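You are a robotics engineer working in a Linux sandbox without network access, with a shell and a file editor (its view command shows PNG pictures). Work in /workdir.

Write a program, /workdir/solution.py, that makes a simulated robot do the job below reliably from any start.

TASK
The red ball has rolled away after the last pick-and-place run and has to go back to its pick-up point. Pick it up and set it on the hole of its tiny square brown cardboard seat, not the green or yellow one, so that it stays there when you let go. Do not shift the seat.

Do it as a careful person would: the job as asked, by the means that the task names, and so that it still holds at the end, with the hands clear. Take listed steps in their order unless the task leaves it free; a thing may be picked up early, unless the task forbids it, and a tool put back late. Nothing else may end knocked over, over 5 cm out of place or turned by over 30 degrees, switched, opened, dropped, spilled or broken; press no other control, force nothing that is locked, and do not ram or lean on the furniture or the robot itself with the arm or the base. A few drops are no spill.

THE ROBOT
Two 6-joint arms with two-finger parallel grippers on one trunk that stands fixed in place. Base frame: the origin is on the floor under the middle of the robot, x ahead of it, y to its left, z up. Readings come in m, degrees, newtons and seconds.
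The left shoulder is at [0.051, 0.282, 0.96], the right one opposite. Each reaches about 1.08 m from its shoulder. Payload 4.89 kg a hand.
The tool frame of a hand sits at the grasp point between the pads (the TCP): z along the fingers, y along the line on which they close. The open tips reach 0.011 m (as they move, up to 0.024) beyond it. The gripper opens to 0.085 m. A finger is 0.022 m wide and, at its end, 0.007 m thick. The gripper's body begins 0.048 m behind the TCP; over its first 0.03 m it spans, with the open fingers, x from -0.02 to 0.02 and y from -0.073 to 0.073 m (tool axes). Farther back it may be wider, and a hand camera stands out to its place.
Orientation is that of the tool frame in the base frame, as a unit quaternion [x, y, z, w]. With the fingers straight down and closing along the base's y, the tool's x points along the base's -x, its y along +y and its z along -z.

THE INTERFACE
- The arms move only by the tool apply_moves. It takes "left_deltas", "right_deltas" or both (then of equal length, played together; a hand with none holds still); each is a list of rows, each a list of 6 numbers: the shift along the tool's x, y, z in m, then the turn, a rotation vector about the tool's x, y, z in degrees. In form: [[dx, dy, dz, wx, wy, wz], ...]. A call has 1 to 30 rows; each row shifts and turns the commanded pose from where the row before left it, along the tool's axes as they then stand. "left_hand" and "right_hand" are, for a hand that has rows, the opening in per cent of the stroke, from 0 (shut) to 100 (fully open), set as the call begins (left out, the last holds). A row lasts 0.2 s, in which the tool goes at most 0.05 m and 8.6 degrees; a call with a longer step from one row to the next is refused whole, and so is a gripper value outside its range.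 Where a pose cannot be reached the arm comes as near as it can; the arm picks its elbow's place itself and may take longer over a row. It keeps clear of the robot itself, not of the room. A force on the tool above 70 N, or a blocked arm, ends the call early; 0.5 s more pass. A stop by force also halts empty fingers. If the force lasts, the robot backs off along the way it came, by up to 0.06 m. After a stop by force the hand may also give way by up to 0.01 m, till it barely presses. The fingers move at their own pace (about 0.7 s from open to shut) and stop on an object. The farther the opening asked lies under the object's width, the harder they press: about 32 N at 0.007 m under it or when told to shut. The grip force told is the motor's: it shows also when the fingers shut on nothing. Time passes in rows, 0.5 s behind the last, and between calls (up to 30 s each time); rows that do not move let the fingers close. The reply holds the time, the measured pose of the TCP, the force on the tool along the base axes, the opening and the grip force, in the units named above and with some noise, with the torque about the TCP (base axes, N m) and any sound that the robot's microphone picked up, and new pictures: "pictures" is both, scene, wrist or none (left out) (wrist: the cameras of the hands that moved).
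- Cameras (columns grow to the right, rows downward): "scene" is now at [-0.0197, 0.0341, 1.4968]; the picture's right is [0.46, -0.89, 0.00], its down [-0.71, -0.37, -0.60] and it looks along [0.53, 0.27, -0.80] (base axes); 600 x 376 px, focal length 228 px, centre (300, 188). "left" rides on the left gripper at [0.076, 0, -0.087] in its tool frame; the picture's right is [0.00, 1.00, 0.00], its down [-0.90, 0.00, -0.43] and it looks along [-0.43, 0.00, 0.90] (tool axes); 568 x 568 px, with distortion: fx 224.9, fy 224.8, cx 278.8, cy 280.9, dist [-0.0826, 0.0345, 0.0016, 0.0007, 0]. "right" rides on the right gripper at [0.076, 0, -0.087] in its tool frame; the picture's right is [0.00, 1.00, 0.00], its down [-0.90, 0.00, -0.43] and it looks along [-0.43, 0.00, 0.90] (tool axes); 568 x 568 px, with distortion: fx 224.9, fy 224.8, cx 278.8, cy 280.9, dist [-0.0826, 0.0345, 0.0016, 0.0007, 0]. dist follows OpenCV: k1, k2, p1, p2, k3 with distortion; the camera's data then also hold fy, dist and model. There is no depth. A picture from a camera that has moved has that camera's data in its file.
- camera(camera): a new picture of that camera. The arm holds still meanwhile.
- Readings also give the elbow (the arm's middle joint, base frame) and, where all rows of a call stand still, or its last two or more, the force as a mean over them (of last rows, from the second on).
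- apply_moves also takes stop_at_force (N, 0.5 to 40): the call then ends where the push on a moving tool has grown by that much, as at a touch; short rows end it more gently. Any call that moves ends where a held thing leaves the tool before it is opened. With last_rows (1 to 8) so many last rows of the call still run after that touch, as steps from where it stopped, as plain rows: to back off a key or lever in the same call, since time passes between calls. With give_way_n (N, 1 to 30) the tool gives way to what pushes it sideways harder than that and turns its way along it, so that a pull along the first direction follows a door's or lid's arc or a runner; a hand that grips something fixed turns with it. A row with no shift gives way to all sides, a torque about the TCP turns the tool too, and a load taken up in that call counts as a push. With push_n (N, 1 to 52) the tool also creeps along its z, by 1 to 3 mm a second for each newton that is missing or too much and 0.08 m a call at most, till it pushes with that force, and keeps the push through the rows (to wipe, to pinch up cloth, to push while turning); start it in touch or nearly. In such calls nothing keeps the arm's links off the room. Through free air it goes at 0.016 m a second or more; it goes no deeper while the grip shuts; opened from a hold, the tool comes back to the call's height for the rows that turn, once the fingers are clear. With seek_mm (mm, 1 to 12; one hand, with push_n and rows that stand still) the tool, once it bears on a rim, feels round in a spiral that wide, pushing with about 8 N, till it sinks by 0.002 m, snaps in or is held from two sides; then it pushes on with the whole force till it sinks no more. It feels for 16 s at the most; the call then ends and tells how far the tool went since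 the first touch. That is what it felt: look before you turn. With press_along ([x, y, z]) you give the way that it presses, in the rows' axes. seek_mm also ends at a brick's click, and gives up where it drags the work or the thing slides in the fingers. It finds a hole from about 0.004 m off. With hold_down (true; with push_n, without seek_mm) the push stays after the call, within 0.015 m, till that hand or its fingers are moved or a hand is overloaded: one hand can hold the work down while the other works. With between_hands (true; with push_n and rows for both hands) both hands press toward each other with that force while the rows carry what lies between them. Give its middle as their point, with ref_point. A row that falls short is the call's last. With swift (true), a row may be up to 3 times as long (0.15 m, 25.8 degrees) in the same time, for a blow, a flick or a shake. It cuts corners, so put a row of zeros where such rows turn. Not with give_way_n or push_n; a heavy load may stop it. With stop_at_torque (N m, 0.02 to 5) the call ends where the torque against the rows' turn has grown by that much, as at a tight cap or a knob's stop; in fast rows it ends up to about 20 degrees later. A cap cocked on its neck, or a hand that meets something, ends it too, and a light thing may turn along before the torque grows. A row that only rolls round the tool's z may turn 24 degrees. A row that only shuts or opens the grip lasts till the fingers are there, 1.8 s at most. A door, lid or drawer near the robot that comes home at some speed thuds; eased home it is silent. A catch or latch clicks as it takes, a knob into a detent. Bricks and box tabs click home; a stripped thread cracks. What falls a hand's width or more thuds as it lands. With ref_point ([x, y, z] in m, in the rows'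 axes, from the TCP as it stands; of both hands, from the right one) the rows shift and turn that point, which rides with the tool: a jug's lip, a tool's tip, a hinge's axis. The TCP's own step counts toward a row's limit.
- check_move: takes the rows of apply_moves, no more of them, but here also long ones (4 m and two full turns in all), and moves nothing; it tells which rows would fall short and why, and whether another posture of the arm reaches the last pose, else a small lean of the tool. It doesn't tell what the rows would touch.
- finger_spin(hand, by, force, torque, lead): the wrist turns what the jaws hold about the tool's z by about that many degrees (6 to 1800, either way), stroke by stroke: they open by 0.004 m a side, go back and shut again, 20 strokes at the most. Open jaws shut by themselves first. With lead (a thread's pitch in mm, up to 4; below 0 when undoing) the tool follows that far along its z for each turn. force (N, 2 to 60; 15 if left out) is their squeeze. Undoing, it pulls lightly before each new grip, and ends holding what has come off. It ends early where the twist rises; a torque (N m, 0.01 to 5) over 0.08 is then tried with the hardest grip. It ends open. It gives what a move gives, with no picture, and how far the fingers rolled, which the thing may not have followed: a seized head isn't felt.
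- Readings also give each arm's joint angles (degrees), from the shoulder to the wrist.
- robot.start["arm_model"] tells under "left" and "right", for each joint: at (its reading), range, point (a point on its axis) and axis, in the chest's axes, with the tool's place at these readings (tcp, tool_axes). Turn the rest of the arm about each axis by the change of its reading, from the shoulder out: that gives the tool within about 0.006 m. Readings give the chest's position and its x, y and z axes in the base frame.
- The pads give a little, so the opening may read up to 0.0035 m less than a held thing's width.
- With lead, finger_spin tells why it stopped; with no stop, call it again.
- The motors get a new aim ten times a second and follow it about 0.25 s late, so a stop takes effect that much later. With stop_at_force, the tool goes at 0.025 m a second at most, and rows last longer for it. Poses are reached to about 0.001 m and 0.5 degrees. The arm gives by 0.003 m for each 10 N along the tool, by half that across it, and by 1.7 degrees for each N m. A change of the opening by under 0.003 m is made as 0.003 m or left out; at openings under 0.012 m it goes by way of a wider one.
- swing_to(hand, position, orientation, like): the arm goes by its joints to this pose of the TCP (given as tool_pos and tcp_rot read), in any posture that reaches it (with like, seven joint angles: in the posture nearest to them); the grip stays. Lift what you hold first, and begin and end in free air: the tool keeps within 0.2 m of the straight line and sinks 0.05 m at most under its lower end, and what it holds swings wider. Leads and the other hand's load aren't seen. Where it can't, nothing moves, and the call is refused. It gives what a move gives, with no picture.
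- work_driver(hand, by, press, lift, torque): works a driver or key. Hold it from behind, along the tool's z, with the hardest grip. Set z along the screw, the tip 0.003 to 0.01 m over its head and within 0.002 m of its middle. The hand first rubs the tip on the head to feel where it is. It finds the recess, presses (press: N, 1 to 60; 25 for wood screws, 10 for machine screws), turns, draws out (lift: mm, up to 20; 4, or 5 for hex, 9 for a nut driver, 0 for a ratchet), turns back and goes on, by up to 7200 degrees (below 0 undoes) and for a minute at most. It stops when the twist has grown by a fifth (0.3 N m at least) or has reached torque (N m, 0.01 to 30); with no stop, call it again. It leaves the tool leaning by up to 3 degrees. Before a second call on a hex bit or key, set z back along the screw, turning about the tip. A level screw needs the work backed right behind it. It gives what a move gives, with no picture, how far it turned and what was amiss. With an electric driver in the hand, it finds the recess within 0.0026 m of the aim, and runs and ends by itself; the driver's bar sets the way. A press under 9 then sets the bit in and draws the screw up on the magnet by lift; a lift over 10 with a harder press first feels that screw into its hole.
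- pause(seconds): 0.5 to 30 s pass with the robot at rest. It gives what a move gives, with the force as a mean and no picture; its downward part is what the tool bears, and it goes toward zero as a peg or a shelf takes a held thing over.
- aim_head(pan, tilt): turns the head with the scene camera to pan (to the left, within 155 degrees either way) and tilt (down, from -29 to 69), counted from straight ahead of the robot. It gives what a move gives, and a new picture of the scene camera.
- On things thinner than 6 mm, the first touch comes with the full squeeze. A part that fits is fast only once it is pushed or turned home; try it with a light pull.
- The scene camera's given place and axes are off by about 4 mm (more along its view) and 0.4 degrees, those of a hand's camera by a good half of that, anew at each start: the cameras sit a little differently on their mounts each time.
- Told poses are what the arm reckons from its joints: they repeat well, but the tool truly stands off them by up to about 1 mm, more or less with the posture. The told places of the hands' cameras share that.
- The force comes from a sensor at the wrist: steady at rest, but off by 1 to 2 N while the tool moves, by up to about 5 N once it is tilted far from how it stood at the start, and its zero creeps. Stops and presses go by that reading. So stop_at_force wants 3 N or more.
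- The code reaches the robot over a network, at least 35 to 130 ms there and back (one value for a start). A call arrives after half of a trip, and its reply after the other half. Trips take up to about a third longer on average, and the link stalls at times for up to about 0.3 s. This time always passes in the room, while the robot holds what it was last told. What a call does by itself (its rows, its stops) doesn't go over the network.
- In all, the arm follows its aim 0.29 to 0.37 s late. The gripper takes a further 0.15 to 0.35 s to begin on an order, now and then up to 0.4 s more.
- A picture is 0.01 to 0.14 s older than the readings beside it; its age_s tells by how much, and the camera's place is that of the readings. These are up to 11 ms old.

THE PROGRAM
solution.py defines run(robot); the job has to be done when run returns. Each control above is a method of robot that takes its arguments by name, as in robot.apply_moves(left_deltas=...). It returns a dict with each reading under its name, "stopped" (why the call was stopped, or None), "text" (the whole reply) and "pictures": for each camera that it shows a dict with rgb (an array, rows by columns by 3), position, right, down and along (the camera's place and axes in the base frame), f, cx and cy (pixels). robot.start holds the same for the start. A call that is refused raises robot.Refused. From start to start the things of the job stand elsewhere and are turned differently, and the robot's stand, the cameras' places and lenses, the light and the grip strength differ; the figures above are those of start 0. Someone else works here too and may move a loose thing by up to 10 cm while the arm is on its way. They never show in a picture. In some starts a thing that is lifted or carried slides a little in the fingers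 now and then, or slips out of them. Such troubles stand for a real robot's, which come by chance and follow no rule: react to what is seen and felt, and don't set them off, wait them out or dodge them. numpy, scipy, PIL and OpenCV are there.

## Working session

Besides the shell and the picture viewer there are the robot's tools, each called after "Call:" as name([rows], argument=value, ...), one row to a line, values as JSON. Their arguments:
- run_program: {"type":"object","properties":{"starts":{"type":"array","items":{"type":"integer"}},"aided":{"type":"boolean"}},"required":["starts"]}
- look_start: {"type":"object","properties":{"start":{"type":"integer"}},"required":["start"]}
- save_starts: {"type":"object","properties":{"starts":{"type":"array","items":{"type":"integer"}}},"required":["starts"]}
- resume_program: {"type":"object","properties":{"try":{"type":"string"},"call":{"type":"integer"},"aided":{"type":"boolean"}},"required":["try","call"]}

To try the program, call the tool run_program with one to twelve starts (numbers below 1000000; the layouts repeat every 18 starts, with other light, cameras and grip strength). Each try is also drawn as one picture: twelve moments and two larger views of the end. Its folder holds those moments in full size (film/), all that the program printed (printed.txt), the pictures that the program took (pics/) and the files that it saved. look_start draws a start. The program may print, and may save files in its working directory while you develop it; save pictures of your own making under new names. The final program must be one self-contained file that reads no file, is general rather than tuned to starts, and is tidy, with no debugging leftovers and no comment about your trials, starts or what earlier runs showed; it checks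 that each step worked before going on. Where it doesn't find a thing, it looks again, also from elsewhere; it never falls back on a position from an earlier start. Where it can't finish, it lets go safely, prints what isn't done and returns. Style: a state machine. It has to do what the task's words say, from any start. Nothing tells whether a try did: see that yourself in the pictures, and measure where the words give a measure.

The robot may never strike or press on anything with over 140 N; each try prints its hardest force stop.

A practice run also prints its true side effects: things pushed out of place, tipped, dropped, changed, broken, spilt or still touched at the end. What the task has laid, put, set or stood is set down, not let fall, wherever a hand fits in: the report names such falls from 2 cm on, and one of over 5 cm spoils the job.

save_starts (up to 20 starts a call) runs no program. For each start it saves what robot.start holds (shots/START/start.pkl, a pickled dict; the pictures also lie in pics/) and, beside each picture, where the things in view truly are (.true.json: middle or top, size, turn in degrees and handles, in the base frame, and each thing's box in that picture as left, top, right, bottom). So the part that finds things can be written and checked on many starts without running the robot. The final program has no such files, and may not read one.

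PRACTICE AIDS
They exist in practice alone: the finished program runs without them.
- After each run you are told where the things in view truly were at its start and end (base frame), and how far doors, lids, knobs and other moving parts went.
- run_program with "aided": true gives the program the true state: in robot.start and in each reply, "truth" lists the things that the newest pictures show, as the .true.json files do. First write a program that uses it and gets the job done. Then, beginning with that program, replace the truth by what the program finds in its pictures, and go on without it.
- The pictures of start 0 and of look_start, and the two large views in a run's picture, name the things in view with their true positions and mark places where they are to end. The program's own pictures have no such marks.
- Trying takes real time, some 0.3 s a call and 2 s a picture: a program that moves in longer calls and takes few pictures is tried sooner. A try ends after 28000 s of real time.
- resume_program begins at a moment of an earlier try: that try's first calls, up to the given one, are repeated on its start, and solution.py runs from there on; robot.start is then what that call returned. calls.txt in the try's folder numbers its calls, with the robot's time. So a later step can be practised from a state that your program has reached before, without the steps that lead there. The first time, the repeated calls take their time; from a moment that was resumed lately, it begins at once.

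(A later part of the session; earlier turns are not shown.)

```bash
cd /workdir && cat -n dev/core.py | sed -n 1,400p
```

```text
     1	"""Set the red ball on the hole of its brown cardboard seat.
     2	
     3	One hand does the job. It leans forward with its camera on top, which gives it
     4	the longest reach and lets the camera look straight down on ball and seat. Both
     5	are measured with that camera in the same attitude, so that the error of its
     6	mount cancels; heights are found by a light touch.
     7	
     8	States, in their usual order:
     9	    spot_ball, spot_seat, choose_hand, approach_ball, grasp, carry, aim,
    10	    set_down, release, verify
    11	When a check fails:
    12	    change_grasp, change_approach, put_back, regroup
    13	"""
    14	from collections import Counter
    15	from contextlib import suppress
    16	from itertools import product
    17	
    18	import cv2
    19	import numpy as np
    20	from scipy import ndimage
    21	from scipy.spatial.transform import Rotation
    22	
    23	# The things (m).
    24	BALL_RADIUS = 0.0165
    25	HOLE_WIDTH = 0.010
    26	SEAT_HEIGHT = 0.006                     # of its top over the desk, roughly
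    27	SEATED = np.sqrt(BALL_RADIUS ** 2 - (HOLE_WIDTH / 2) ** 2)  # ball's middle over the seat's top
    28	
    29	# The hand (m, degrees, newtons).
    30	GRIP = np.array([-0.0015, 0.0, 0.015])  # where the ball's middle is held, in the tool frame
    31	STROKE = 0.085
    32	PICK_OPENING = 0.056
    33	RELEASE_OPENING = 0.044
    34	LEANS = range(32, 47)                   # of the fingers from the plumb line, when working
    35	TOUCH_FORCE = 3.0                       # ends a move that looks for a touch
    36	GUARD_FORCE = 8.0                       # ends a move that expects none
    37	
    38	# Degrees by which a hand heads further inward than the line from its shoulder. That of the right
    39	# gives the longest reach; that of the left keeps the forearm in, away from the desk lamp.
    40	HEADING = {"right": 6, "left": -20}
    41	
    42	# Ways to come at a thing, in the order of trying: (turn of the heading, leans).
    43	LEANING = [(0, LEANS), (-28, LEANS), (25, LEANS)]
    44	ANY_WAY = LEANING[:1] + [(turn, [0]) for turn in (135, 45, 0, 90)] + LEANING[1:]
    45	
    46	# Heights of the grip point over the desk (m).
    47	SURVEY_HEIGHT = 0.20
    48	CARRY_HEIGHT = 0.12
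    49	
    50	PATIENCE = 12                           # how often one state may be entered
    51	
    52	UP = np.array([0.0, 0.0, 1.0])
    53	LEVEL = np.array([1.0, 1.0, 0.0])
    54	
    55	
    56	class Trouble(Exception):
    57	    """The job can't go on."""
    58	
    59	
    60	class Interrupted(Exception):
    61	    """A step broke off; the job can be taken up again."""
    62	
    63	
    64	def unit(v):
    65	    return v / np.linalg.norm(v, axis=-1, keepdims=True)
    66	
    67	
    68	def apart(a, b):
    69	    """Level distance between two points."""
    70	    return np.linalg.norm((a - b)[..., :2], axis=-1)
    71	
    72	
    73	def at_height(point, z):
    74	    return np.array([point[0], point[1], z])
    75	
    76	
    77	# ---------------------------------------------------------------- pictures
    78	
    79	class View:
    80	    """A picture with its camera's geometry."""
    81	
    82	    def __init__(self, picture):
    83	        self.rgb = picture["rgb"].astype(np.float32)
    84	        self.origin = np.array(picture["position"], float)
    85	        self.axes = np.array([picture["right"], picture["down"], picture["along"]], float)
    86	        self.matrix = np.array([[picture["f"], 0, picture["cx"]],
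    87	                                [0, picture.get("fy", picture["f"]), picture["cy"]],
    88	                                [0, 0, 1.0]])
    89	        self.dist = np.array(picture.get("dist", np.zeros(5)), float)
    90	
    91	    def slopes(self, points):
    92	        """Rightward and downward slope of the lines of sight to the points."""
    93	        local = ((points - self.origin) @ self.axes.T).astype(np.float32)
    94	        depth = np.maximum(local[..., 2], 1e-3)
    95	        return np.clip(local[..., 0] / depth, -3, 3), np.clip(local[..., 1] / depth, -3, 3)
    96	
    97	    def sample(self, points):
    98	        """Colours seen at a two-dimensional array of points; black outside the picture."""
    99	        x, y = self.slopes(points)
   100	        k1, k2, p1, p2, k3 = self.dist.astype(np.float32)
   101	        (fx, _, cx), (_, fy, cy), _ = self.matrix.astype(np.float32)
   102	        r2 = x * x + y * y
   103	        gain = 1 + r2 * (k1 + r2 * (k2 + r2 * k3))
   104	        columns = cx + fx * (x * gain + 2 * p1 * x * y + p2 * (r2 + 2 * x * x))
   105	        rows = cy + fy * (y * gain + 2 * p2 * x * y + p1 * (r2 + 2 * y * y))
   106	        return cv2.remap(self.rgb, columns, rows, cv2.INTER_LINEAR)
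   107	
   108	    def rays(self, pixels):
   109	        flat = cv2.undistortPoints(np.array(pixels, float).reshape(-1, 1, 2), self.matrix, self.dist)
   110	        return unit(np.c_[flat[:, 0], np.ones(len(flat))] @ self.axes)
   111	
   112	    def beyond_fingers(self, points):
   113	        """Which points a hand's camera sees above the fingers and what they hold."""
   114	        return self.slopes(points)[1] < 0.03
   115	
   116	
   117	def triangulate(views, points):
   118	    """Where the lines of sight from the views to their points meet, and by how much they miss."""
   119	    across = [np.eye(3) - np.outer(ray, ray)
   120	              for ray in (unit(p - v.origin) for v, p in zip(views, points))]
   121	    meet = np.linalg.solve(sum(across), sum(a @ v.origin for a, v in zip(across, views)))
   122	    return meet, max(np.linalg.norm(a @ (meet - v.origin)) for a, v in zip(across, views))
   123	
   124	
   125	def redness(rgb):
   126	    return (rgb[..., 0] - rgb[..., 1:].max(-1)) / (rgb[..., 0] + 10)
   127	
   128	
   129	def fit_cone(rays, weights=1.0):
   130	    """Axis and half angle of the cone that the unit rays lie on."""
   131	    weights = np.broadcast_to(weights, len(rays))
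   132	    normal = np.linalg.lstsq(rays * weights[:, None], weights, rcond=None)[0]
   133	    return unit(normal), np.arccos(min(1 / np.linalg.norm(normal), 1))
   134	
   135	
   136	def cone_misses(rays, cone):
   137	    return np.abs(np.arccos(np.clip(rays @ cone[0], -1, 1)) - cone[1])
   138	
   139	
   140	def spoke_rays(axis, angles):
   141	    """Rays at these angles from the axis, on 72 spokes round it."""
   142	    turns = np.linspace(0, 2 * np.pi, 72, endpoint=False)
   143	    first = unit(np.cross(axis, np.eye(3)[np.abs(axis).argmin()]))
   144	    spokes = np.outer(np.cos(turns), first) + np.outer(np.sin(turns), np.cross(axis, first))
   145	    return axis * np.cos(angles)[:, None] + spokes[:, None] * np.sin(angles)[:, None]
   146	
   147	
   148	def red_outline(view, cone, span):
   149	    """Rays to where red ends on spokes round the cone's axis, and how sharply it ends there."""
   150	    axis, half = cone
   151	    pixel = 1 / view.matrix[0, 0]
   152	    angles = half + np.linspace(-1, 1, 41) * max(span * half, 2.5 * pixel)
   153	    rays = spoke_rays(axis, angles)
   154	    rgb = ndimage.gaussian_filter1d(view.sample(view.origin + rays), 0.7, axis=0, mode="wrap")
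   155	    per_pixel = pixel / (angles[1] - angles[0])
   156	    rise = per_pixel * ndimage.gaussian_filter1d(rgb[..., 1] - 0.35 * rgb[..., 0], 0.8 * per_pixel,
   157	                                                 axis=1, order=1, mode="nearest")
   158	    inward = np.maximum(np.arange(len(angles)) - round(2 * per_pixel), 0)
   159	    rise *= redness(rgb)[:, inward] > 0.4
   160	    return rays[np.arange(len(rays)), rise.argmax(1)], np.clip(rise.max(1), 0, 15)
   161	
   162	
   163	def fit_ball(view, cone):
   164	    """The ball's middle from its outline, and its likeness: how round and how evenly red it is."""
   165	    pixel = 1 / view.matrix[0, 0]
   166	    for span in (0.5, 0.4, 0.2, 0.12):
   167	        if not 1.5 * pixel < cone[1] < 0.4:
   168	            return None
   169	        rays, sharpness = red_outline(view, cone, span)
   170	        slack = max(0.02 * cone[1], 0.4 * pixel)
   171	        guesses = [fit_cone(rays[(start + np.array(steps)) % len(rays)])
   172	                   for start in range(0, len(rays), 2)
   173	                   for steps in ((0, 24, 48), (0, 10, 41), (0, 14, 28))]
   174	        cone = max(guesses, key=lambda c: sharpness @ (cone_misses(rays, c) < slack))
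   175	        for _ in range(4):
   176	            weights = np.sqrt(sharpness) * np.clip(1 - (cone_misses(rays, cone) / 2.5 / slack) ** 2, 0, 1)
   177	            if np.count_nonzero(weights) < 15:
   178	                return None
   179	            cone = fit_cone(rays, weights)
   180	    roundness = np.mean((sharpness > 2) & (cone_misses(rays, cone) < 2 * slack))
   181	    inside = view.sample(view.origin + spoke_rays(cone[0], cone[1] * np.sqrt(np.linspace(0.05, 0.5, 6))))
   182	    pale_rim = 0.5 * pixel
   183	    middle = view.origin + cone[0] * BALL_RADIUS / np.sin(cone[1] + pale_rim)
   184	    return middle, roundness * np.mean(redness(inside) > 0.55)
   185	
   186	
   187	def red_balls(view, likeness):
   188	    """Middles of the red patches with at least that likeness, the best first; size gives distance."""
   189	    rgb = cv2.GaussianBlur(view.rgb, (0, 0), 0.7)
   190	    red = ((redness(rgb) > 0.5) & (rgb[..., 0] > 35)).astype(np.uint8)
   191	    contours = cv2.findContours(red, cv2.RETR_EXTERNAL, cv2.CHAIN_APPROX_NONE)[0]
   192	    fits = [fit_ball(view, fit_cone(view.rays(c))) for c in contours if cv2.contourArea(c) >= 10]
   193	    ranked = sorted(filter(None, fits), key=lambda fit: -fit[1])
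   194	    return [middle for middle, score in ranked if score > likeness]
   195	
   196	
   197	def ball_by_two_views(views):
   198	    """The first red ball whose place and size two of the views agree on; or None."""
   199	    earlier = []
   200	    for view in views:
   201	        sightings = [(view, middle) for middle in red_balls(view, likeness=0.7)]
   202	        for pair in product(sightings, earlier):
   203	            (one, _), (other, _) = pair
   204	            if np.linalg.norm(one.origin - other.origin) > 0.2:
   205	                meet, miss = triangulate(*zip(*pair))
   206	                size_errors = [np.linalg.norm(meet - p) / np.linalg.norm(meet - v.origin) for v, p in pair]
   207	                if miss < 0.015 and max(size_errors) < 0.12:
   208	                    return meet
   209	        earlier += sightings
   210	    return None
   211	
   212	
   213	def ball_on_desk(views, desk):
   214	    """The first red ball in the views whose size fits a desk of that height; or None."""
   215	    for view in views:
   216	        for middle in red_balls(view, likeness=0.55):
   217	            if -0.01 < middle[2] - desk < 0.07:
   218	                return middle
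   219	    return None
   220	
   221	
   222	def level_grid(centre, half, cell, turn=0.0):
   223	    """A level square of points round the centre, turned by that many radians."""
   224	    steps = np.arange(-round(half / cell), round(half / cell) + 1) * cell
   225	    cos, sin = np.cos(turn), np.sin(turn)
   226	    return centre + steps[:, None, None] * [cos, sin, 0] + steps[None, :, None] * [-sin, cos, 0]
   227	
   228	
   229	def side_means(image, offset, width, length):
   230	    """For each cell, the means over the four sides of a square round it (sizes in cells)."""
   231	    across, along = cv2.blur(image, (length, width)), cv2.blur(image, (width, length))
   232	    return np.array([np.roll(across, offset, 0), np.roll(across, -offset, 0),
   233	                     np.roll(along, offset, 1), np.roll(along, -offset, 1)])
   234	
   235	
   236	def seat_likeness(view, points):
   237	    """On a grid of millimetres: how much an even brown square frame stands out on all sides."""
   238	    log = np.log(view.sample(points) + 8)
   239	    tint = cv2.GaussianBlur(log[..., 0] - log[..., 1], (0, 0), 1)
   240	    frame, squares, yellow = (side_means(x, 8, 3, 19) for x in (tint, tint ** 2, log[..., 1] - log[..., 2]))
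   241	    mean = frame.mean(0)
   242	    unevenness = np.sqrt(np.maximum(squares.mean(0) - mean ** 2, 0))
   243	    likeness = (frame - side_means(tint, 15, 3, 25)).min(0) - unevenness
   244	    brown = (mean > 0.1) & (mean < 0.6) & (yellow.min(0) > 0.1) & (yellow.max(0) < 0.8)
   245	    return np.where(brown & view.beyond_fingers(points), likeness, 0).astype(np.float32)
   246	
   247	
   248	def find_seat(views, centre, half, likeness):
   249	    """The place near the centre, at its height, with at least that likeness in all views; or None."""
   250	    best, place = likeness, None
   251	    for turn in np.radians(np.arange(0, 90, 15)):
   252	        points = level_grid(centre, half, 0.001, turn)
   253	        maps = [seat_likeness(view, points) for view in views]
   254	        agreed = np.min([cv2.dilate(m, np.ones((5, 5))) for m in maps], axis=0)
   255	        peak = np.unravel_index((agreed + 0.1 * sum(maps)).argmax(), agreed.shape)
   256	        if agreed[peak] > best:
   257	            best, place = agreed[peak], points[peak]
   258	    return place
   259	
   260	
   261	def fit_hole(view, near):
   262	    """The middle of the square hole close to this point, at its height; or None."""
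   263	    best, place = 0.1, None
   264	    cell = HOLE_WIDTH / 40
   265	    for turn in np.radians(np.arange(0, 90, 5)):
   266	        points = level_grid(near, 0.012, cell, turn)
   267	        log = np.log(view.sample(points) + 8)
   268	        edges = np.linalg.norm(side_means(log, 23, 5, 33) - side_means(log, 17, 5, 33), axis=-1)
   269	        contrast = np.exp(np.log(edges + 0.01).mean(0)) * (apart(points, near) < 0.005)
   270	        peak = np.unravel_index(contrast.argmax(), contrast.shape)
   271	        if contrast[peak] > best:
   272	            best, place = contrast[peak], points[peak]
   273	    return place
   274	
   275	
   276	# ---------------------------------------------------------------- arms
   277	
   278	def attitude(lean, heading):
   279	    """Tool axes with the fingers leaning toward the heading (degrees) and the camera on top."""
   280	    return Rotation.from_euler("yz", [-lean, heading], degrees=True).as_matrix() @ np.diag([1.0, -1.0, -1.0])
   281	
   282	
   283	def ahead_of(axes):
   284	    """The level direction in which the hand heads."""
   285	    return unit(axes[:, 0] * LEVEL)
   286	
   287	
   288	def turn_between(start, end):
   289	    """Rotation vector, in the base frame, from one set of axes to another."""
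   290	    return Rotation.from_matrix(end @ start.T).as_rotvec()
   291	
   292	
   293	def tip_depth(axes, opening):
   294	    """How far the lowest corner of the finger tips lies under the grip point."""
   295	    reach = 0.024 - 0.013 * (max(opening - 0.01, 0) / (STROKE - 0.01)) ** 2.2
   296	    corners = np.array([[0.011, 0, reach], [-0.011, 0, reach]])
   297	    return -((corners - GRIP) @ axes[2]).min()
   298	
   299	
   300	class Chain:
   301	    """The joints of one arm. Poses are those of the grip point."""
   302	
   303	    def __init__(self, start, side):
   304	        model = start["arm_model"][side]
   305	        chest, chest_axes = np.array(start["chest position"]), np.array(start["chest axes"])
   306	        self.used = [i for i, (low, high) in enumerate(model["range"]) if high > low]
   307	        self.home = np.radians(model["at"])[self.used]
   308	        self.limits = np.radians(model["range"])[self.used]
   309	        self.points = np.array(model["point"])[self.used] @ chest_axes + chest
   310	        self.pivots = unit(np.array(model["axis"])[self.used] @ chest_axes)
   311	        self.axes = Rotation.from_matrix((np.array(model["tool_axes"]) @ chest_axes).T).as_matrix()
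   312	        self.grip = np.array(model["tcp"]) @ chest_axes + chest + self.axes @ GRIP
   313	
   314	    def forward(self, joints):
   315	        """Grip point, tool axes, and a point on and the direction of each joint's axis."""
   316	        turn, shift, points, pivots = np.eye(3), np.zeros(3), [], []
   317	        own_turns = Rotation.from_rotvec(self.pivots * (joints - self.home)[:, None]).as_matrix()
   318	        for point, pivot, own in zip(self.points, self.pivots, own_turns):
   319	            points.append(turn @ point + shift)
   320	            pivots.append(turn @ pivot)
   321	            shift = shift + turn @ (point - own @ point)
   322	            turn = turn @ own
   323	        return turn @ self.grip + shift, turn @ self.axes, np.array(points), np.array(pivots)
   324	
   325	    def solve(self, point, axes):
   326	        """Joint angles for a pose with room to the joints' limits and a bent elbow; or None."""
   327	        joints = self.home.copy()
   328	        for _ in range(40):
   329	            now, now_axes, points, pivots = self.forward(joints)
   330	            error = np.r_[point - now, 0.1 * turn_between(now_axes, axes)]
   331	            if np.linalg.norm(error) < 1e-4:
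   332	                break
   333	            slopes = np.r_[np.cross(pivots, now - points).T, 0.1 * pivots.T]
   334	            step = np.linalg.solve(slopes.T @ slopes + 1e-5 * np.eye(6), slopes.T @ error)
   335	            joints[:5] += step[:5] * min(1, 0.4 / np.abs(step[:5]).max())
   336	            joints[:5] = np.clip(joints[:5], *self.limits[:5].T)
   337	            joints[5] = (joints[5] + step[5] + np.pi) % (2 * np.pi) - np.pi
   338	        else:
   339	            return None
   340	        room = np.minimum(joints - self.limits[:, 0], self.limits[:, 1] - joints)
   341	        return joints if (room > np.radians([3, 3, 12, 3, 3, 3])).all() else None
   342	
   343	
   344	class Arm:
   345	    """One arm: its readings, moves, fingers and camera."""
   346	
   347	    def __init__(self, robot, side):
   348	        self.robot, self.side = robot, side
   349	        self.inward = 1 if side == "right" else -1
   350	        self.chain = Chain(robot.start, side)
   351	        self.reading = robot.start
   352	
   353	    def read(self, name):
   354	        return self.reading[f"{self.side}_{name}"]
   355	
   356	    @property
   357	    def axes(self):
   358	        return Rotation.from_quat(self.read("tcp_rot")).as_matrix()
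   359	
   360	    @property
   361	    def point(self):
   362	        return np.array(self.read("tool_pos")) + self.axes @ GRIP
   363	
   364	    @property
   365	    def holding(self):
   366	        return self.read("width") > BALL_RADIUS and self.read("gripper_force") > 5
   367	
   368	    def reaching(self, point, turn=0, leans=LEANS):
   369	        """The first of these leans at which the point is reached, as tool axes; or None."""
   370	        way = point - self.chain.points[0]
   371	        heading = np.degrees(np.arctan2(way[1], way[0])) + (HEADING[self.side] + turn) * self.inward
   372	        for lean in leans:
   373	            if self.chain.solve(point, attitude(lean, heading)) is not None:
   374	                return attitude(lean, heading)
   375	        return None
   376	
   377	    def attitude_for(self, point, ways, blocked=0):
   378	        """The attitude to try at the point after that many of the ways were blocked."""
   379	        found = []
   380	        for turn, leans in ways:
   381	            axes = self.reaching(point, turn, leans)
   382	            if axes is not None:
   383	                found.append(axes)
   384	            if len(found) > blocked:
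   385	                return axes
   386	        if not found:
   387	            raise Interrupted("the place is out of reach")
   388	        return found[blocked % len(found)]
   389	
   390	    def above(self, point, z, axes):
   391	        """The place at height z over the point, drawn back as far as the arm's reach asks."""
   392	        outward = unit((point - self.chain.points[0]) * LEVEL)
   393	        for back in np.arange(0, 0.1, 0.01):
   394	            place = at_height(point - back * outward, z)
   395	            if self.chain.solve(place, axes) is not None:
   396	                return place
   397	        return at_height(point, z)
   398	
   399	    def look(self):
   400	        return View(self.robot.camera(camera=self.side)["pictures"][self.side])
```

```bash
cd /workdir && cat -n dev/core.py | sed -n 400,800p
```

```text
   400	        return View(self.robot.camera(camera=self.side)["pictures"][self.side])
   401	
   402	    def play(self, rows, **options):
   403	        self.reading = self.robot.apply_moves(**{f"{self.side}_deltas": rows}, **options)
   404	        return self.reading["stopped"]
   405	
   406	    def set_fingers(self, opening):
   407	        self.play([[0.0] * 6] * 2, **{f"{self.side}_hand": 100 * opening / STROKE})
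   408	
   409	    def attitudes_to(self, point, axes):
   410	        """Tool axes as a function of the share of the way; wide turns follow the joints' range."""
   411	        start_axes = self.axes
   412	        turn = turn_between(start_axes, axes)
   413	        if np.linalg.norm(turn) < 0.1:
   414	            return lambda share: Rotation.from_rotvec(turn * share).as_matrix() @ start_axes
   415	        joints = np.radians(self.read("joint angles"))[self.chain.used]
   416	        goal = self.chain.solve(point, axes)
   417	        if goal is None:
   418	            raise Interrupted("the pose is out of reach")
   419	        return lambda share: axes if share == 1 else self.chain.forward(joints + (goal - joints) * share)[1]
   420	
   421	    def rows_to(self, point, axes, step):
   422	        """Rows that take the grip point straight to the pose; each makes up for the last one's rounding."""
   423	        axes_at, start = self.attitudes_to(point, axes), self.point
   424	        samples = [axes_at(share) for share in np.linspace(0, 1, 21)]
   425	        swing = 20 * max(np.linalg.norm(turn_between(a, b)) for a, b in zip(samples, samples[1:]))
   426	        count = int(np.ceil(max(np.linalg.norm(point - start) / step, np.degrees(swing) / 7.5, 1)))
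   427	        rows, tcp, tcp_axes = [], start - self.axes @ GRIP, self.axes
   428	        for index in range(1, count + 1):
   429	            spin = np.round(np.degrees(turn_between(tcp_axes, axes_at(index / count))) @ tcp_axes, 1)
   430	            next_axes = tcp_axes @ Rotation.from_rotvec(spin, degrees=True).as_matrix()
   431	            next_tcp = start + (point - start) * index / count - next_axes @ GRIP
   432	            shift = np.round((next_tcp - tcp) @ tcp_axes, 4)
   433	            rows.append(np.r_[shift, spin].tolist())
   434	            tcp, tcp_axes = tcp + tcp_axes @ shift, next_axes
   435	        return rows
   436	
   437	    def travel(self, point, axes, step, **options):
   438	        """Move; return whether the hand got there."""
   439	        rows = self.rows_to(point, self.axes if axes is None else axes, step)
   440	        for first in range(0, len(rows), 30):
   441	            if self.play(rows[first:first + 30], **options):
   442	                return False
   443	        return np.linalg.norm(self.point - point) < 0.005
   444	
   445	    def move(self, point, axes=None, step=0.03):
   446	        """Move through air that is known to be free."""
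   447	        if not self.travel(point, axes, step):
   448	            raise Interrupted(self.reading["stopped"] or "the hand fell short of its goal")
   449	
   450	    def creep(self, point, axes=None):
   451	        """Move where something may be in the way; return whether the hand got there."""
   452	        return self.travel(point, axes, 0.005, stop_at_force=GUARD_FORCE)
   453	
   454	    def feel(self, point, axes=None, step=0.0008):
   455	        """Move very slowly; return whether a touch ended the move."""
   456	        self.travel(point, axes, step, stop_at_force=TOUCH_FORCE)
   457	        return bool(self.reading["stopped"])
   458	
   459	    def park(self):
   460	        """Draw back toward the trunk, fingers down, and go to the arm's own side.
   461	
   462	        The hand may begin close to tall things at its outer side, so it steps away from them first.
   463	        """
   464	        rest = np.array([0.38, -0.35 * self.inward, 1.05])
   465	        if np.linalg.norm(self.point - rest) < 0.01:
   466	            return
   467	        if np.linalg.norm(self.point - self.chain.grip) < 0.01:
   468	            self.move(self.point + [-0.025, 0.06 * self.inward, 0.01], step=0.015)
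   469	        aside = max(-self.inward * self.point[1], 0.05)
   470	        self.move(np.array([rest[0], -self.inward * aside, max(self.point[2], 1.0)]), self.chain.axes)
   471	        self.move(rest)
   472	
   473	
   474	# ---------------------------------------------------------------- the job
   475	
   476	class Job:
   477	    """The state machine. Each state is a method that returns the next state, or None at the end."""
   478	
   479	    def __init__(self, robot):
   480	        self.robot = robot
   481	        self.arm, self.idle = Arm(robot, "right"), Arm(robot, "left")
   482	        self.desk = None            # height of the desk
   483	        self.clearing = None        # where the ball lay at first: free desk to look round from
   484	        self.ball = None            # middle of the ball where it lies, or last lay
   485	        self.seat = None            # middle of the top of the seat's hole
   486	        self.ball_axes = None       # attitude of the hand at the ball
   487	        self.seat_axes = None       # attitude of the hand at the seat
   488	        self.blocked = Counter()    # attitudes given up at "ball" and at "seat"
   489	        self.visits = Counter()     # how often each state was entered
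   490	
   491	    def run(self):
   492	        state = self.spot_ball
   493	        while state:
   494	            self.visits[state] += 1
   495	            if self.visits[state] > PATIENCE:
   496	                raise Trouble(f"the step {state.__name__} was tried {PATIENCE} times in vain")
   497	            try:
   498	                state = state()
   499	            except (Interrupted, self.robot.Refused) as reason:
   500	                print(f"{state.__name__} broke off: {reason}")
   501	                state = self.regroup
   502	
   503	    @property
   504	    def place(self):
   505	        """Where the ball's middle belongs."""
   506	        return self.seat + SEATED * UP
   507	
   508	    # -- looking
   509	
   510	    def ball_near(self, point, within):
   511	        """The ball's middle, which the hand's camera has to show within that distance of the point."""
   512	        for _ in range(2):
   513	            for middle in red_balls(self.arm.look(), likeness=0.4):
   514	                if apart(middle, point) < within and abs(middle[2] - point[2]) < 0.04:
   515	                    return middle
   516	        raise Interrupted("the ball is not where it should be")
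   517	
   518	    def held_ball(self):
   519	        """The middle of the ball in the fingers."""
   520	        if not self.arm.holding:
   521	            raise Interrupted("the ball has left the fingers")
   522	        return self.ball_near(self.arm.point, 0.03)
   523	
   524	    def head_views(self):
   525	        for pan, tilt in ((0, 48), (-25, 52), (25, 52), (0, 65), (0, 35)):
   526	            yield View(self.robot.aim_head(pan=pan, tilt=tilt)["pictures"]["scene"])
   527	
   528	    def lookouts(self):
   529	        """Views of the desk from one place after another."""
   530	        yield self.arm.look()
   531	        yield self.idle.look()
   532	        yield from self.head_views()
   533	        if self.seat is None:
   534	            for arm in (self.idle, self.arm):
   535	                arm.park()
   536	                yield arm.look()
   537	        else:
   538	            for share in (0.7, 0.35, 0.0, -0.25):
   539	                yield self.view_from(self.clearing + share * (self.seat - self.clearing))
   540	        yield from self.head_views()
   541	
   542	    def view_from(self, point):
   543	        """The hand's view from high over the point."""
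   544	        goal = at_height(point, self.desk + SURVEY_HEIGHT)
   545	        self.arm.move(goal, self.arm.attitude_for(goal, LEANING))
   546	        return self.arm.look()
   547	
   548	    # -- handling
   549	
   550	    def rise(self):
   551	        """Go up till the things on the desk are below the hand."""
   552	        arm, height = self.arm, self.desk + CARRY_HEIGHT
   553	        if arm.point[2] < height - 0.005:
   554	            arm.move(arm.above(arm.point, height, arm.axes), step=0.015)
   555	
   556	    def let_go(self):
   557	        """Open the fingers a little and lift them off the ball."""
   558	        arm = self.arm
   559	        arm.set_fingers(RELEASE_OPENING)
   560	        if arm.read("width") < RELEASE_OPENING - 0.005:
   561	            raise Interrupted("the fingers did not open")
   562	        arm.move(arm.above(arm.point, arm.point[2] + 0.035, arm.axes), step=0.007)
   563	
   564	    def lower_and_let_go(self):
   565	        """Set the ball down right under the hand."""
   566	        self.arm.creep(at_height(self.arm.point, self.desk + 0.04))
   567	        self.arm.feel(at_height(self.arm.point, self.desk - 0.02))
   568	        self.let_go()
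   569	
   570	    # -- states
   571	
   572	    def spot_ball(self):
   573	        """Find the ball with the hands and the head. Where it lies first tells the desk's height."""
   574	        views = self.lookouts()
   575	        ball = ball_by_two_views(views) if self.desk is None else ball_on_desk(views, self.desk)
   576	        if ball is None:
   577	            raise Trouble("the ball is nowhere to be seen")
   578	        self.ball = ball
   579	        if self.clearing is None:
   580	            self.idle.park()
   581	            self.clearing, self.desk = ball, ball[2] - BALL_RADIUS
   582	        return self.spot_seat if self.seat is None else self.choose_hand
   583	
   584	    def spot_seat(self):
   585	        """Look for the seat from pairs of places over the free desk."""
   586	        for ahead, inward in ((0.03, -0.03), (0.13, 0.0), (-0.08, 0.05), (0.05, 0.06)):
   587	            views = [self.view_from(self.clearing + [ahead, (inward + shift) * self.arm.inward, 0])
   588	                     for shift in (0.0, 0.08)]
   589	            ball = ball_on_desk(views, self.desk) if self.seat is None else None
   590	            if ball is not None:
   591	                self.ball, self.desk = ball, ball[2] - BALL_RADIUS
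   592	            centre = at_height(views[0].origin + [0.2, 0, 0], self.desk + SEAT_HEIGHT)
   593	            seat = find_seat(views, centre, 0.35, likeness=0.05)
   594	            if seat is not None:
   595	                self.seat = seat
   596	                return self.choose_hand
   597	        raise Trouble("the brown seat is nowhere to be seen")
   598	
   599	    def choose_hand(self):
   600	        """Keep the hand unless the other one reaches the seat much more upright."""
   601	        own, other = (arm.reaching(self.place) for arm in (self.arm, self.idle))
   602	        if own is None and other is None:
   603	            raise Trouble("the seat is out of reach")
   604	        if own is None or (other is not None and own[2, 2] - other[2, 2] > 0.06):
   605	            if self.arm.holding:
   606	                return self.put_back
   607	            self.arm.park()
   608	            self.arm, self.idle = self.idle, self.arm
   609	            self.view_from(self.clearing)
   610	        return self.carry if self.arm.holding else self.approach_ball
   611	
   612	    def approach_ball(self):
   613	        """Come over the ball, following it by sight if it has moved."""
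   614	        arm = self.arm
   615	        arm.set_fingers(PICK_OPENING)
   616	        self.ball_axes = arm.attitude_for(self.ball, ANY_WAY, self.blocked["ball"])
   617	        hover = arm.above(self.ball, self.desk + CARRY_HEIGHT, self.ball_axes)
   618	        if arm.chain.solve(hover, self.ball_axes) is None or not arm.creep(hover, self.ball_axes):
   619	            return self.change_grasp
   620	        expected, self.ball = self.ball, self.ball_near(self.ball, 0.2)
   621	        return self.approach_ball if apart(self.ball, expected) > 0.015 else self.grasp
   622	
   623	    def grasp(self):
   624	        """Straddle the ball, feel for what it lies on, and shut the fingers at its height."""
   625	        arm, axes = self.arm, self.ball_axes
   626	        for height in (0.045, 0.012):
   627	            if not arm.creep(arm.above(self.ball, self.ball[2] + height, axes), axes):
   628	                return self.change_grasp
   629	            self.ball = self.ball_near(self.ball, 0.006)
   630	        arm.feel(self.ball - 0.03 * UP, axes)
   631	        felt = arm.point[2] - tip_depth(axes, PICK_OPENING) + BALL_RADIUS
   632	        if felt > self.ball[2] + 0.011:
   633	            return self.change_grasp
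   634	        arm.move(at_height(self.ball, max(felt, self.ball[2] - 0.012)), axes, step=0.004)
   635	        self.ball_near(self.ball, 0.005)
   636	        arm.set_fingers(0)
   637	        if abs(arm.read("width") - 2 * BALL_RADIUS) > 0.004:
   638	            arm.set_fingers(PICK_OPENING)
   639	            return self.change_grasp
   640	        return self.carry
   641	
   642	    def change_grasp(self):
   643	        """Something is in the hand's way at the ball: come from another side next."""
   644	        self.blocked["ball"] += 1
   645	        return self.regroup
   646	
   647	    def carry(self):
   648	        """Take the ball over the things on the desk, to just short of the seat."""
   649	        self.rise()
   650	        self.held_ball()
   651	        self.seat_axes = self.arm.attitude_for(self.place, LEANING, self.blocked["seat"])
   652	        short = self.seat - 0.08 * ahead_of(self.seat_axes)
   653	        self.arm.move(at_height(short, self.desk + CARRY_HEIGHT), self.seat_axes, step=0.02)
   654	        return self.aim
   655	
   656	    def aim(self):
   657	        """Measure the hole from two sides, looking past the held ball."""
   658	        axes, views, holes = self.seat_axes, [], []
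   659	        for aside in (-0.02, 0.02):
   660	            if not self.arm.creep(self.seat - 0.055 * ahead_of(axes) + aside * axes[:, 1] + 0.075 * UP, axes):
   661	                return self.change_approach
   662	            views.append(self.arm.look())
   663	            seat = find_seat(views[-1:], self.seat, 0.04, likeness=0.035)
   664	            holes.append(None if seat is None else fit_hole(views[-1], seat))
   665	            if holes[-1] is None:
   666	                self.rise()
   667	                return self.spot_seat
   668	        hole, miss = triangulate(views, holes)
   669	        if miss > 0.001 or abs(hole[2] - self.desk - SEAT_HEIGHT) > 0.025:
   670	            raise Interrupted("the two views of the hole disagree")
   671	        expected, self.seat = self.seat, hole
   672	        return self.carry if apart(hole, expected) > 0.015 else self.set_down
   673	
   674	    def set_down(self):
   675	        """Centre the ball, wherever it sits in the fingers, over the hole and lower it to a touch."""
   676	        arm, axes, place = self.arm, self.seat_axes, self.place
   677	        offset = np.zeros(3)
   678	        for height in (0.02, 0.008, 0.008, 0.008):
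   679	            if not arm.creep(place + height * UP - offset, axes):
   680	                return self.change_approach
   681	            ball = self.held_ball()
   682	            offset = ball - arm.point
   683	            offset[2] = min(offset[2], 0.008)   # no lower, or the finger tips would land first
   684	            if height < 0.02 and apart(ball, place) < 0.0008:
   685	                break
   686	        touched = arm.feel(place - 0.015 * UP - offset, axes, step=0.0005)
   687	        ball = self.held_ball()
   688	        gap = ball[2] - place[2]
   689	        if not touched or apart(ball, place) > 0.0025:
   690	            arm.move(arm.point + 0.012 * UP, axes, step=0.005)
   691	            return self.regroup
   692	        if gap > (0.004 if self.visits[self.put_back] < 2 else 0.012):
   693	            return self.put_back
   694	        return self.release
   695	
   696	    def change_approach(self):
   697	        """Something is in the hand's way at the seat: come from another side next."""
   698	        self.blocked["seat"] += 1
   699	        return self.regroup
   700	
   701	    def put_back(self):
   702	        """Set the ball down where it was taken, so as to take it afresh."""
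   703	        arm, axes = self.arm, self.ball_axes
   704	        self.rise()
   705	        arm.move(arm.above(self.ball, self.desk + CARRY_HEIGHT, axes), axes, step=0.02)
   706	        self.lower_and_let_go()
   707	        return self.regroup
   708	
   709	    def release(self):
   710	        """Leave the ball on the hole."""
   711	        self.let_go()
   712	        return self.verify
   713	
   714	    def verify(self):
   715	        """See that the ball stays on the hole as the hand withdraws, and that no seat is left empty."""
   716	        self.ball_near(self.place, 0.003)
   717	        self.rise()
   718	        self.robot.pause(seconds=1.5)
   719	        self.ball_near(self.place, 0.004)
   720	        view = self.view_from(self.seat - 0.15 * unit((self.seat - self.clearing) * LEVEL))
   721	        empty = find_seat([view], self.seat, 0.11, likeness=0.065)
   722	        if empty is not None:
   723	            self.seat = empty
   724	            return self.regroup
   725	        self.ball_near(self.place, 0.015)
   726	        return None
   727	
   728	    def regroup(self):
   729	        """Get clear of the desk and take up the job from what is in the hand."""
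   730	        if self.arm.holding:
   731	            return self.carry
   732	        if self.desk is not None:
   733	            self.rise()
   734	        self.arm.set_fingers(STROKE)
   735	        self.robot.pause(seconds=2)
   736	        return self.spot_ball
   737	
   738	    def withdraw(self):
   739	        """Give up safely: set down what is held and lift the hand clear."""
   740	        for step in (self.put_back, self.lower_and_let_go):
   741	            with suppress(Interrupted, self.robot.Refused):
   742	                if self.arm.holding:
   743	                    step()
   744	        with suppress(Interrupted, self.robot.Refused):
   745	            if self.desk is not None:
   746	                self.rise()
   747	
   748	
   749	def run(robot):
   750	    job = Job(robot)
   751	    try:
   752	        job.run()
   753	        print("Done: the red ball rests on the hole of its seat.")
   754	    except Trouble as reason:
   755	        job.withdraw()
   756	        print(f"Not done: the red ball is not on its seat; {reason}.")
```

```bash
cd /workdir && cat dev/fake.py; cat dev/tail.py; cat dev/show.sh; ls runs
```

```text
import sys,pickle,json; sys.path.insert(0,'dev')
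import numpy as np, core, lamp, clear
from scipy.spatial.transform import Rotation as Rot
class Fake:
    class Refused(Exception): pass
    def __init__(s,st,seat):
        s.start=dict(st); s.start.setdefault('stopped',None); s.r=dict(s.start); s.P=clear.lamp_points(seat)
        s.ch={k:core.Chain(st,k) for k in('left','right')}; s.j={k:c.home.copy() for k,c in s.ch.items()}; s.low={}; s.tag=''
    def apply_moves(s,**k):
        side='left' if 'left_deltas' in k else 'right'; ch=s.ch[side]
        p=np.array(s.r[side+'_tool_pos']); ax=Rot.from_quat(s.r[side+'_tcp_rot']).as_matrix()
        for row in k[side+'_deltas']:
            assert np.linalg.norm(row[:3])<=0.05 and np.linalg.norm(row[3:])<=8.6,row
            p=p+ax@row[:3]; ax=ax@Rot.from_rotvec(row[3:],degrees=True).as_matrix()
            s.j[side]=clear.ik(ch,p+ax@core.GRIP,ax,s.j[side])
            c=clear.clearance(ch,s.j[side],s.P); key=s.tag
            if ((s.j[side]<ch.limits[:,0])|(s.j[side]>ch.limits[:,1])).any(): c=(-9,'LIMIT')
            s.low[key]=min(s.low.get(key,(9,)),(c[0],side[0]+':'+c[1]))
        s.r=dict(s.r); s.r[side+'_tool_pos']=p; s.r[side+'_tcp_rot']=Rot.from_matrix(ax).as_quat()
        a=np.zeros(7); a[ch.used]=np.degrees(s.j[side]); s.r[side+'_joint angles']=a
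        return s.r
core.Arm.look=lambda s:None
for n in range(18):
    st=pickle.load(open(f'shots/{n}/start.pkl','rb')); seat=lamp.shade_centre(n)-[-0.29,0.39,0.37]
    ball=np.array([t for m in('scene','left','right') for t in json.load(open(f'shots/{n}/pics/000_{m}.true.json'))['things'] if t['name']=='red ball'][0]['centre'])
    R=Fake(st,seat); J=core.Job(R); J.ball=J.clearing=ball; J.desk=0.75; J.seat=seat
    R.tag='park'; J.idle.park()
    def survey(pairs):
        for a,i in pairs:
            for sh in(0,0.08): J.view_from(ball+[a,(i+sh)*J.arm.inward,0])
    R.tag='survey'; survey([(0.03,-0.03)])
    R.tag='choose'; J.choose_hand(); arm=J.arm
    R.tag='pick'; ax=arm.attitude_for(ball,core.ANY_WAY); arm.move(arm.above(ball,0.87,ax),ax); arm.move(ball,ax); J.rise()
    R.tag='place'; ax=arm.attitude_for(J.place,core.LEANING); arm.move(core.at_height(seat-0.08*core.ahead_of(ax),0.87),ax)
    for a in(-.02,.02): arm.move(seat-0.055*core.ahead_of(ax)+a*ax[:,1]+0.075*core.UP,ax)
    arm.move(J.place,ax); J.rise()
    R.tag='verify'; J.view_from(seat-0.15*core.unit((seat-ball)*core.LEVEL))
    R.tag='look'
    for sh in(0.7,0.35,0,-0.25): J.view_from(ball+sh*(seat-ball))
    R.tag='survey2'; survey([(0.03,-0.03),(0.13,0.0),(-0.08,0.05),(0.05,0.06)])
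    for b in (1,2):
        R.tag=f'seat{b}'; ax=arm.attitude_for(J.place,core.LEANING,b); arm.move(core.at_height(seat-0.08*core.ahead_of(ax),0.87),ax); arm.move(J.place,ax); J.rise()
    R.tag='repark'; arm.park()
    print(n,arm.side[0],' '.join(f'{k} {v[0]*100:.0f}'+(f'({v[1]})' if v[0]<0.05 else '') for k,v in R.low.items()))


# ---- development trace (not part of the final program)
import functools as _ft
_f = open('dbg.txt', 'w')
np.set_printoptions(precision=4, suppress=True, linewidth=200)
def _log(*a): print(*a, file=_f, flush=True)
def _short(x):
    if isinstance(x, np.ndarray): return str(x) if x.size <= 6 else f'<{x.shape}>'
    if isinstance(x, (tuple, list)): return '(' + ','.join(_short(y) for y in x[:4]) + ')'
    if isinstance(x, float): return f'{x:.4f}'
    if x is None or isinstance(x, (bool, int, str, np.bool_)): return str(x)[:70]
    return getattr(x, '__name__', '.')
def _trace(owner, name, after=None):
    fn = getattr(owner, name) if isinstance(owner, type) else owner[name]
    @_ft.wraps(fn)
    def w(*a, **k):
        r = fn(*a, **k)
        _log(' ', name, ' '.join(_short(x) for x in a[1:]), '->', _short(r), after(*a) if after else '')
        return r
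    setattr(owner, name, w) if isinstance(owner, type) else owner.__setitem__(name, w)
_st = lambda arm, *a: f"{arm.side[0]} at {arm.point} F{arm.read('force')} j{arm.read('joint angles')[-1]} w{arm.read('width')} t{arm.reading['time_s']} {'STOP' if arm.reading.get('stopped') else ''} {arm.reading.get('sound', '')}"
_trace(Arm, 'travel', _st); _trace(Arm, 'set_fingers', _st)
for _n in ('find_seat', 'fit_hole', 'triangulate', 'ball_by_two_views', 'ball_on_desk'): _trace(globals(), _n)
for _n, _v in list(vars(Job).items()):
    if callable(_v) and _n[0] != '_' and _n not in ('run', 'rise', 'held_ball', 'lookouts', 'head_views', 'view_from'): _trace(Job, _n)
#!/bin/bash
# compact view of a trace: dev/show.sh runs/X [from-pattern]
sed -n "/${2:-.}/,\$p" $1/dbg.txt | sed 's/<(3, 3)>/A/g; s/ F\[[^]]*\]//; s/\[ /[/g; s/  */ /g; s/ \]/]/g' | cut -c1-135
002_start0
002_start3
003_start0
003_start3
004_start1
004_start13
004_start2
004_start4
004_start5
004_start6
004_start8
004_start9
005_start0
005_start2
005_start3
006_start20
006_start23
006_start25
006_start28
006_start29
006_start30
006_start32
006_start33
006_start34
006_start35
007_start100
007_start101
007_start102
007_start103
007_start104
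007_start105
007_start106
007_start107
007_start108
007_start109
007_start110
007_start111
008_start200
008_start201
008_start202
008_start203
009_start103
009_start110
010_start103
011_start204
011_start205
011_start206
011_start207
011_start208
011_start209
012_start204
012_start206
012_start208
012_start209
013_start200
013_start204
013_start205
013_start209
014_start0
014_start203
014_start205
014_start208
015_start13
015_start202
015_start203
015_start30
016_start300
016_start301
016_start302
016_start303
016_start304
016_start305
016_start306
016_start307
016_start308
```

```bash
cd /workdir && sed -i 's/HEADING = {"right": 6, "left": -20}/HEADING = {"right": 6, "left": -24}/' dev/core.py && python dev/fake.py && awk 'length>110' dev/core.py
```

```text
0 r park 5(l:knuckle) survey 27 pick 29 place 34 verify 31 look 31 survey2 19 seat1 18 seat2 31 repark 29
1 r park 5 survey 17 pick 19 place 26 verify 27 look 22 survey2 9 seat1 9 seat2 29 repark 24
2 l park 18 survey 22 choose 16 pick 17 place 10 verify 9 look 10 survey2 12 seat1 4(l:fore) seat2 6 repark 9
3 r park 18 survey 27 pick 29 place 34 verify 30 look 30 survey2 18 seat1 20 seat2 35 repark 24
4 r park 3(l:knuckle) survey 27 pick 29 place 34 verify 30 look 30 survey2 18 seat1 18 seat2 30 repark 27
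5 r park 1(l:knuckle) survey 18 pick 20 place 26 verify 27 look 23 survey2 9 seat1 10 seat2 30 repark 27
6 r park 5 survey 25 pick 27 place 32 verify 30 look 29 survey2 16 seat1 16 seat2 30 repark 27
7 l park 4(l:knuckle) survey 23 choose 17 pick 18 place 10 verify 9 look 10 survey2 13 seat1 4(l:fore) seat2 6 repark 9
8 r park 3(l:knuckle) survey 28 pick 30 place 34 verify 31 look 31 survey2 19 seat1 19 seat2 31 repark 31
9 r park 1(l:knuckle) survey 29 pick 31 place 35 verify 31 look 31 survey2 20 seat1 19 seat2 29 repark 24
10 r park 11 survey 31 pick 32 place 35 verify 31 look 31 survey2 21 seat1 21 seat2 29 repark 24
11 r park 9 survey 23 pick 24 place 30 verify 29 look 27 survey2 14 seat1 14 seat2 30 repark 27
12 r park 3(l:knuckle) survey 26 pick 27 place 32 verify 30 look 29 survey2 17 seat1 17 seat2 31 repark 31
13 r park 10 survey 20 pick 22 place 28 verify 27 look 25 survey2 11 seat1 11 seat2 29 repark 24
14 r park 10 survey 27 pick 29 place 34 verify 30 look 30 survey2 18 seat1 17 seat2 29 repark 24
15 r park 5(l:knuckle) survey 29 pick 30 place 34 verify 31 look 31 survey2 19 seat1 19 seat2 30 repark 27
16 r park 11 survey 24 pick 26 place 31 verify 29 look 28 survey2 15 seat1 15 seat2 30 repark 29
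17 r park 7 survey 25 pick 27 place 32 verify 30 look 28 survey2 16 seat1 16 seat2 30 repark 29
```

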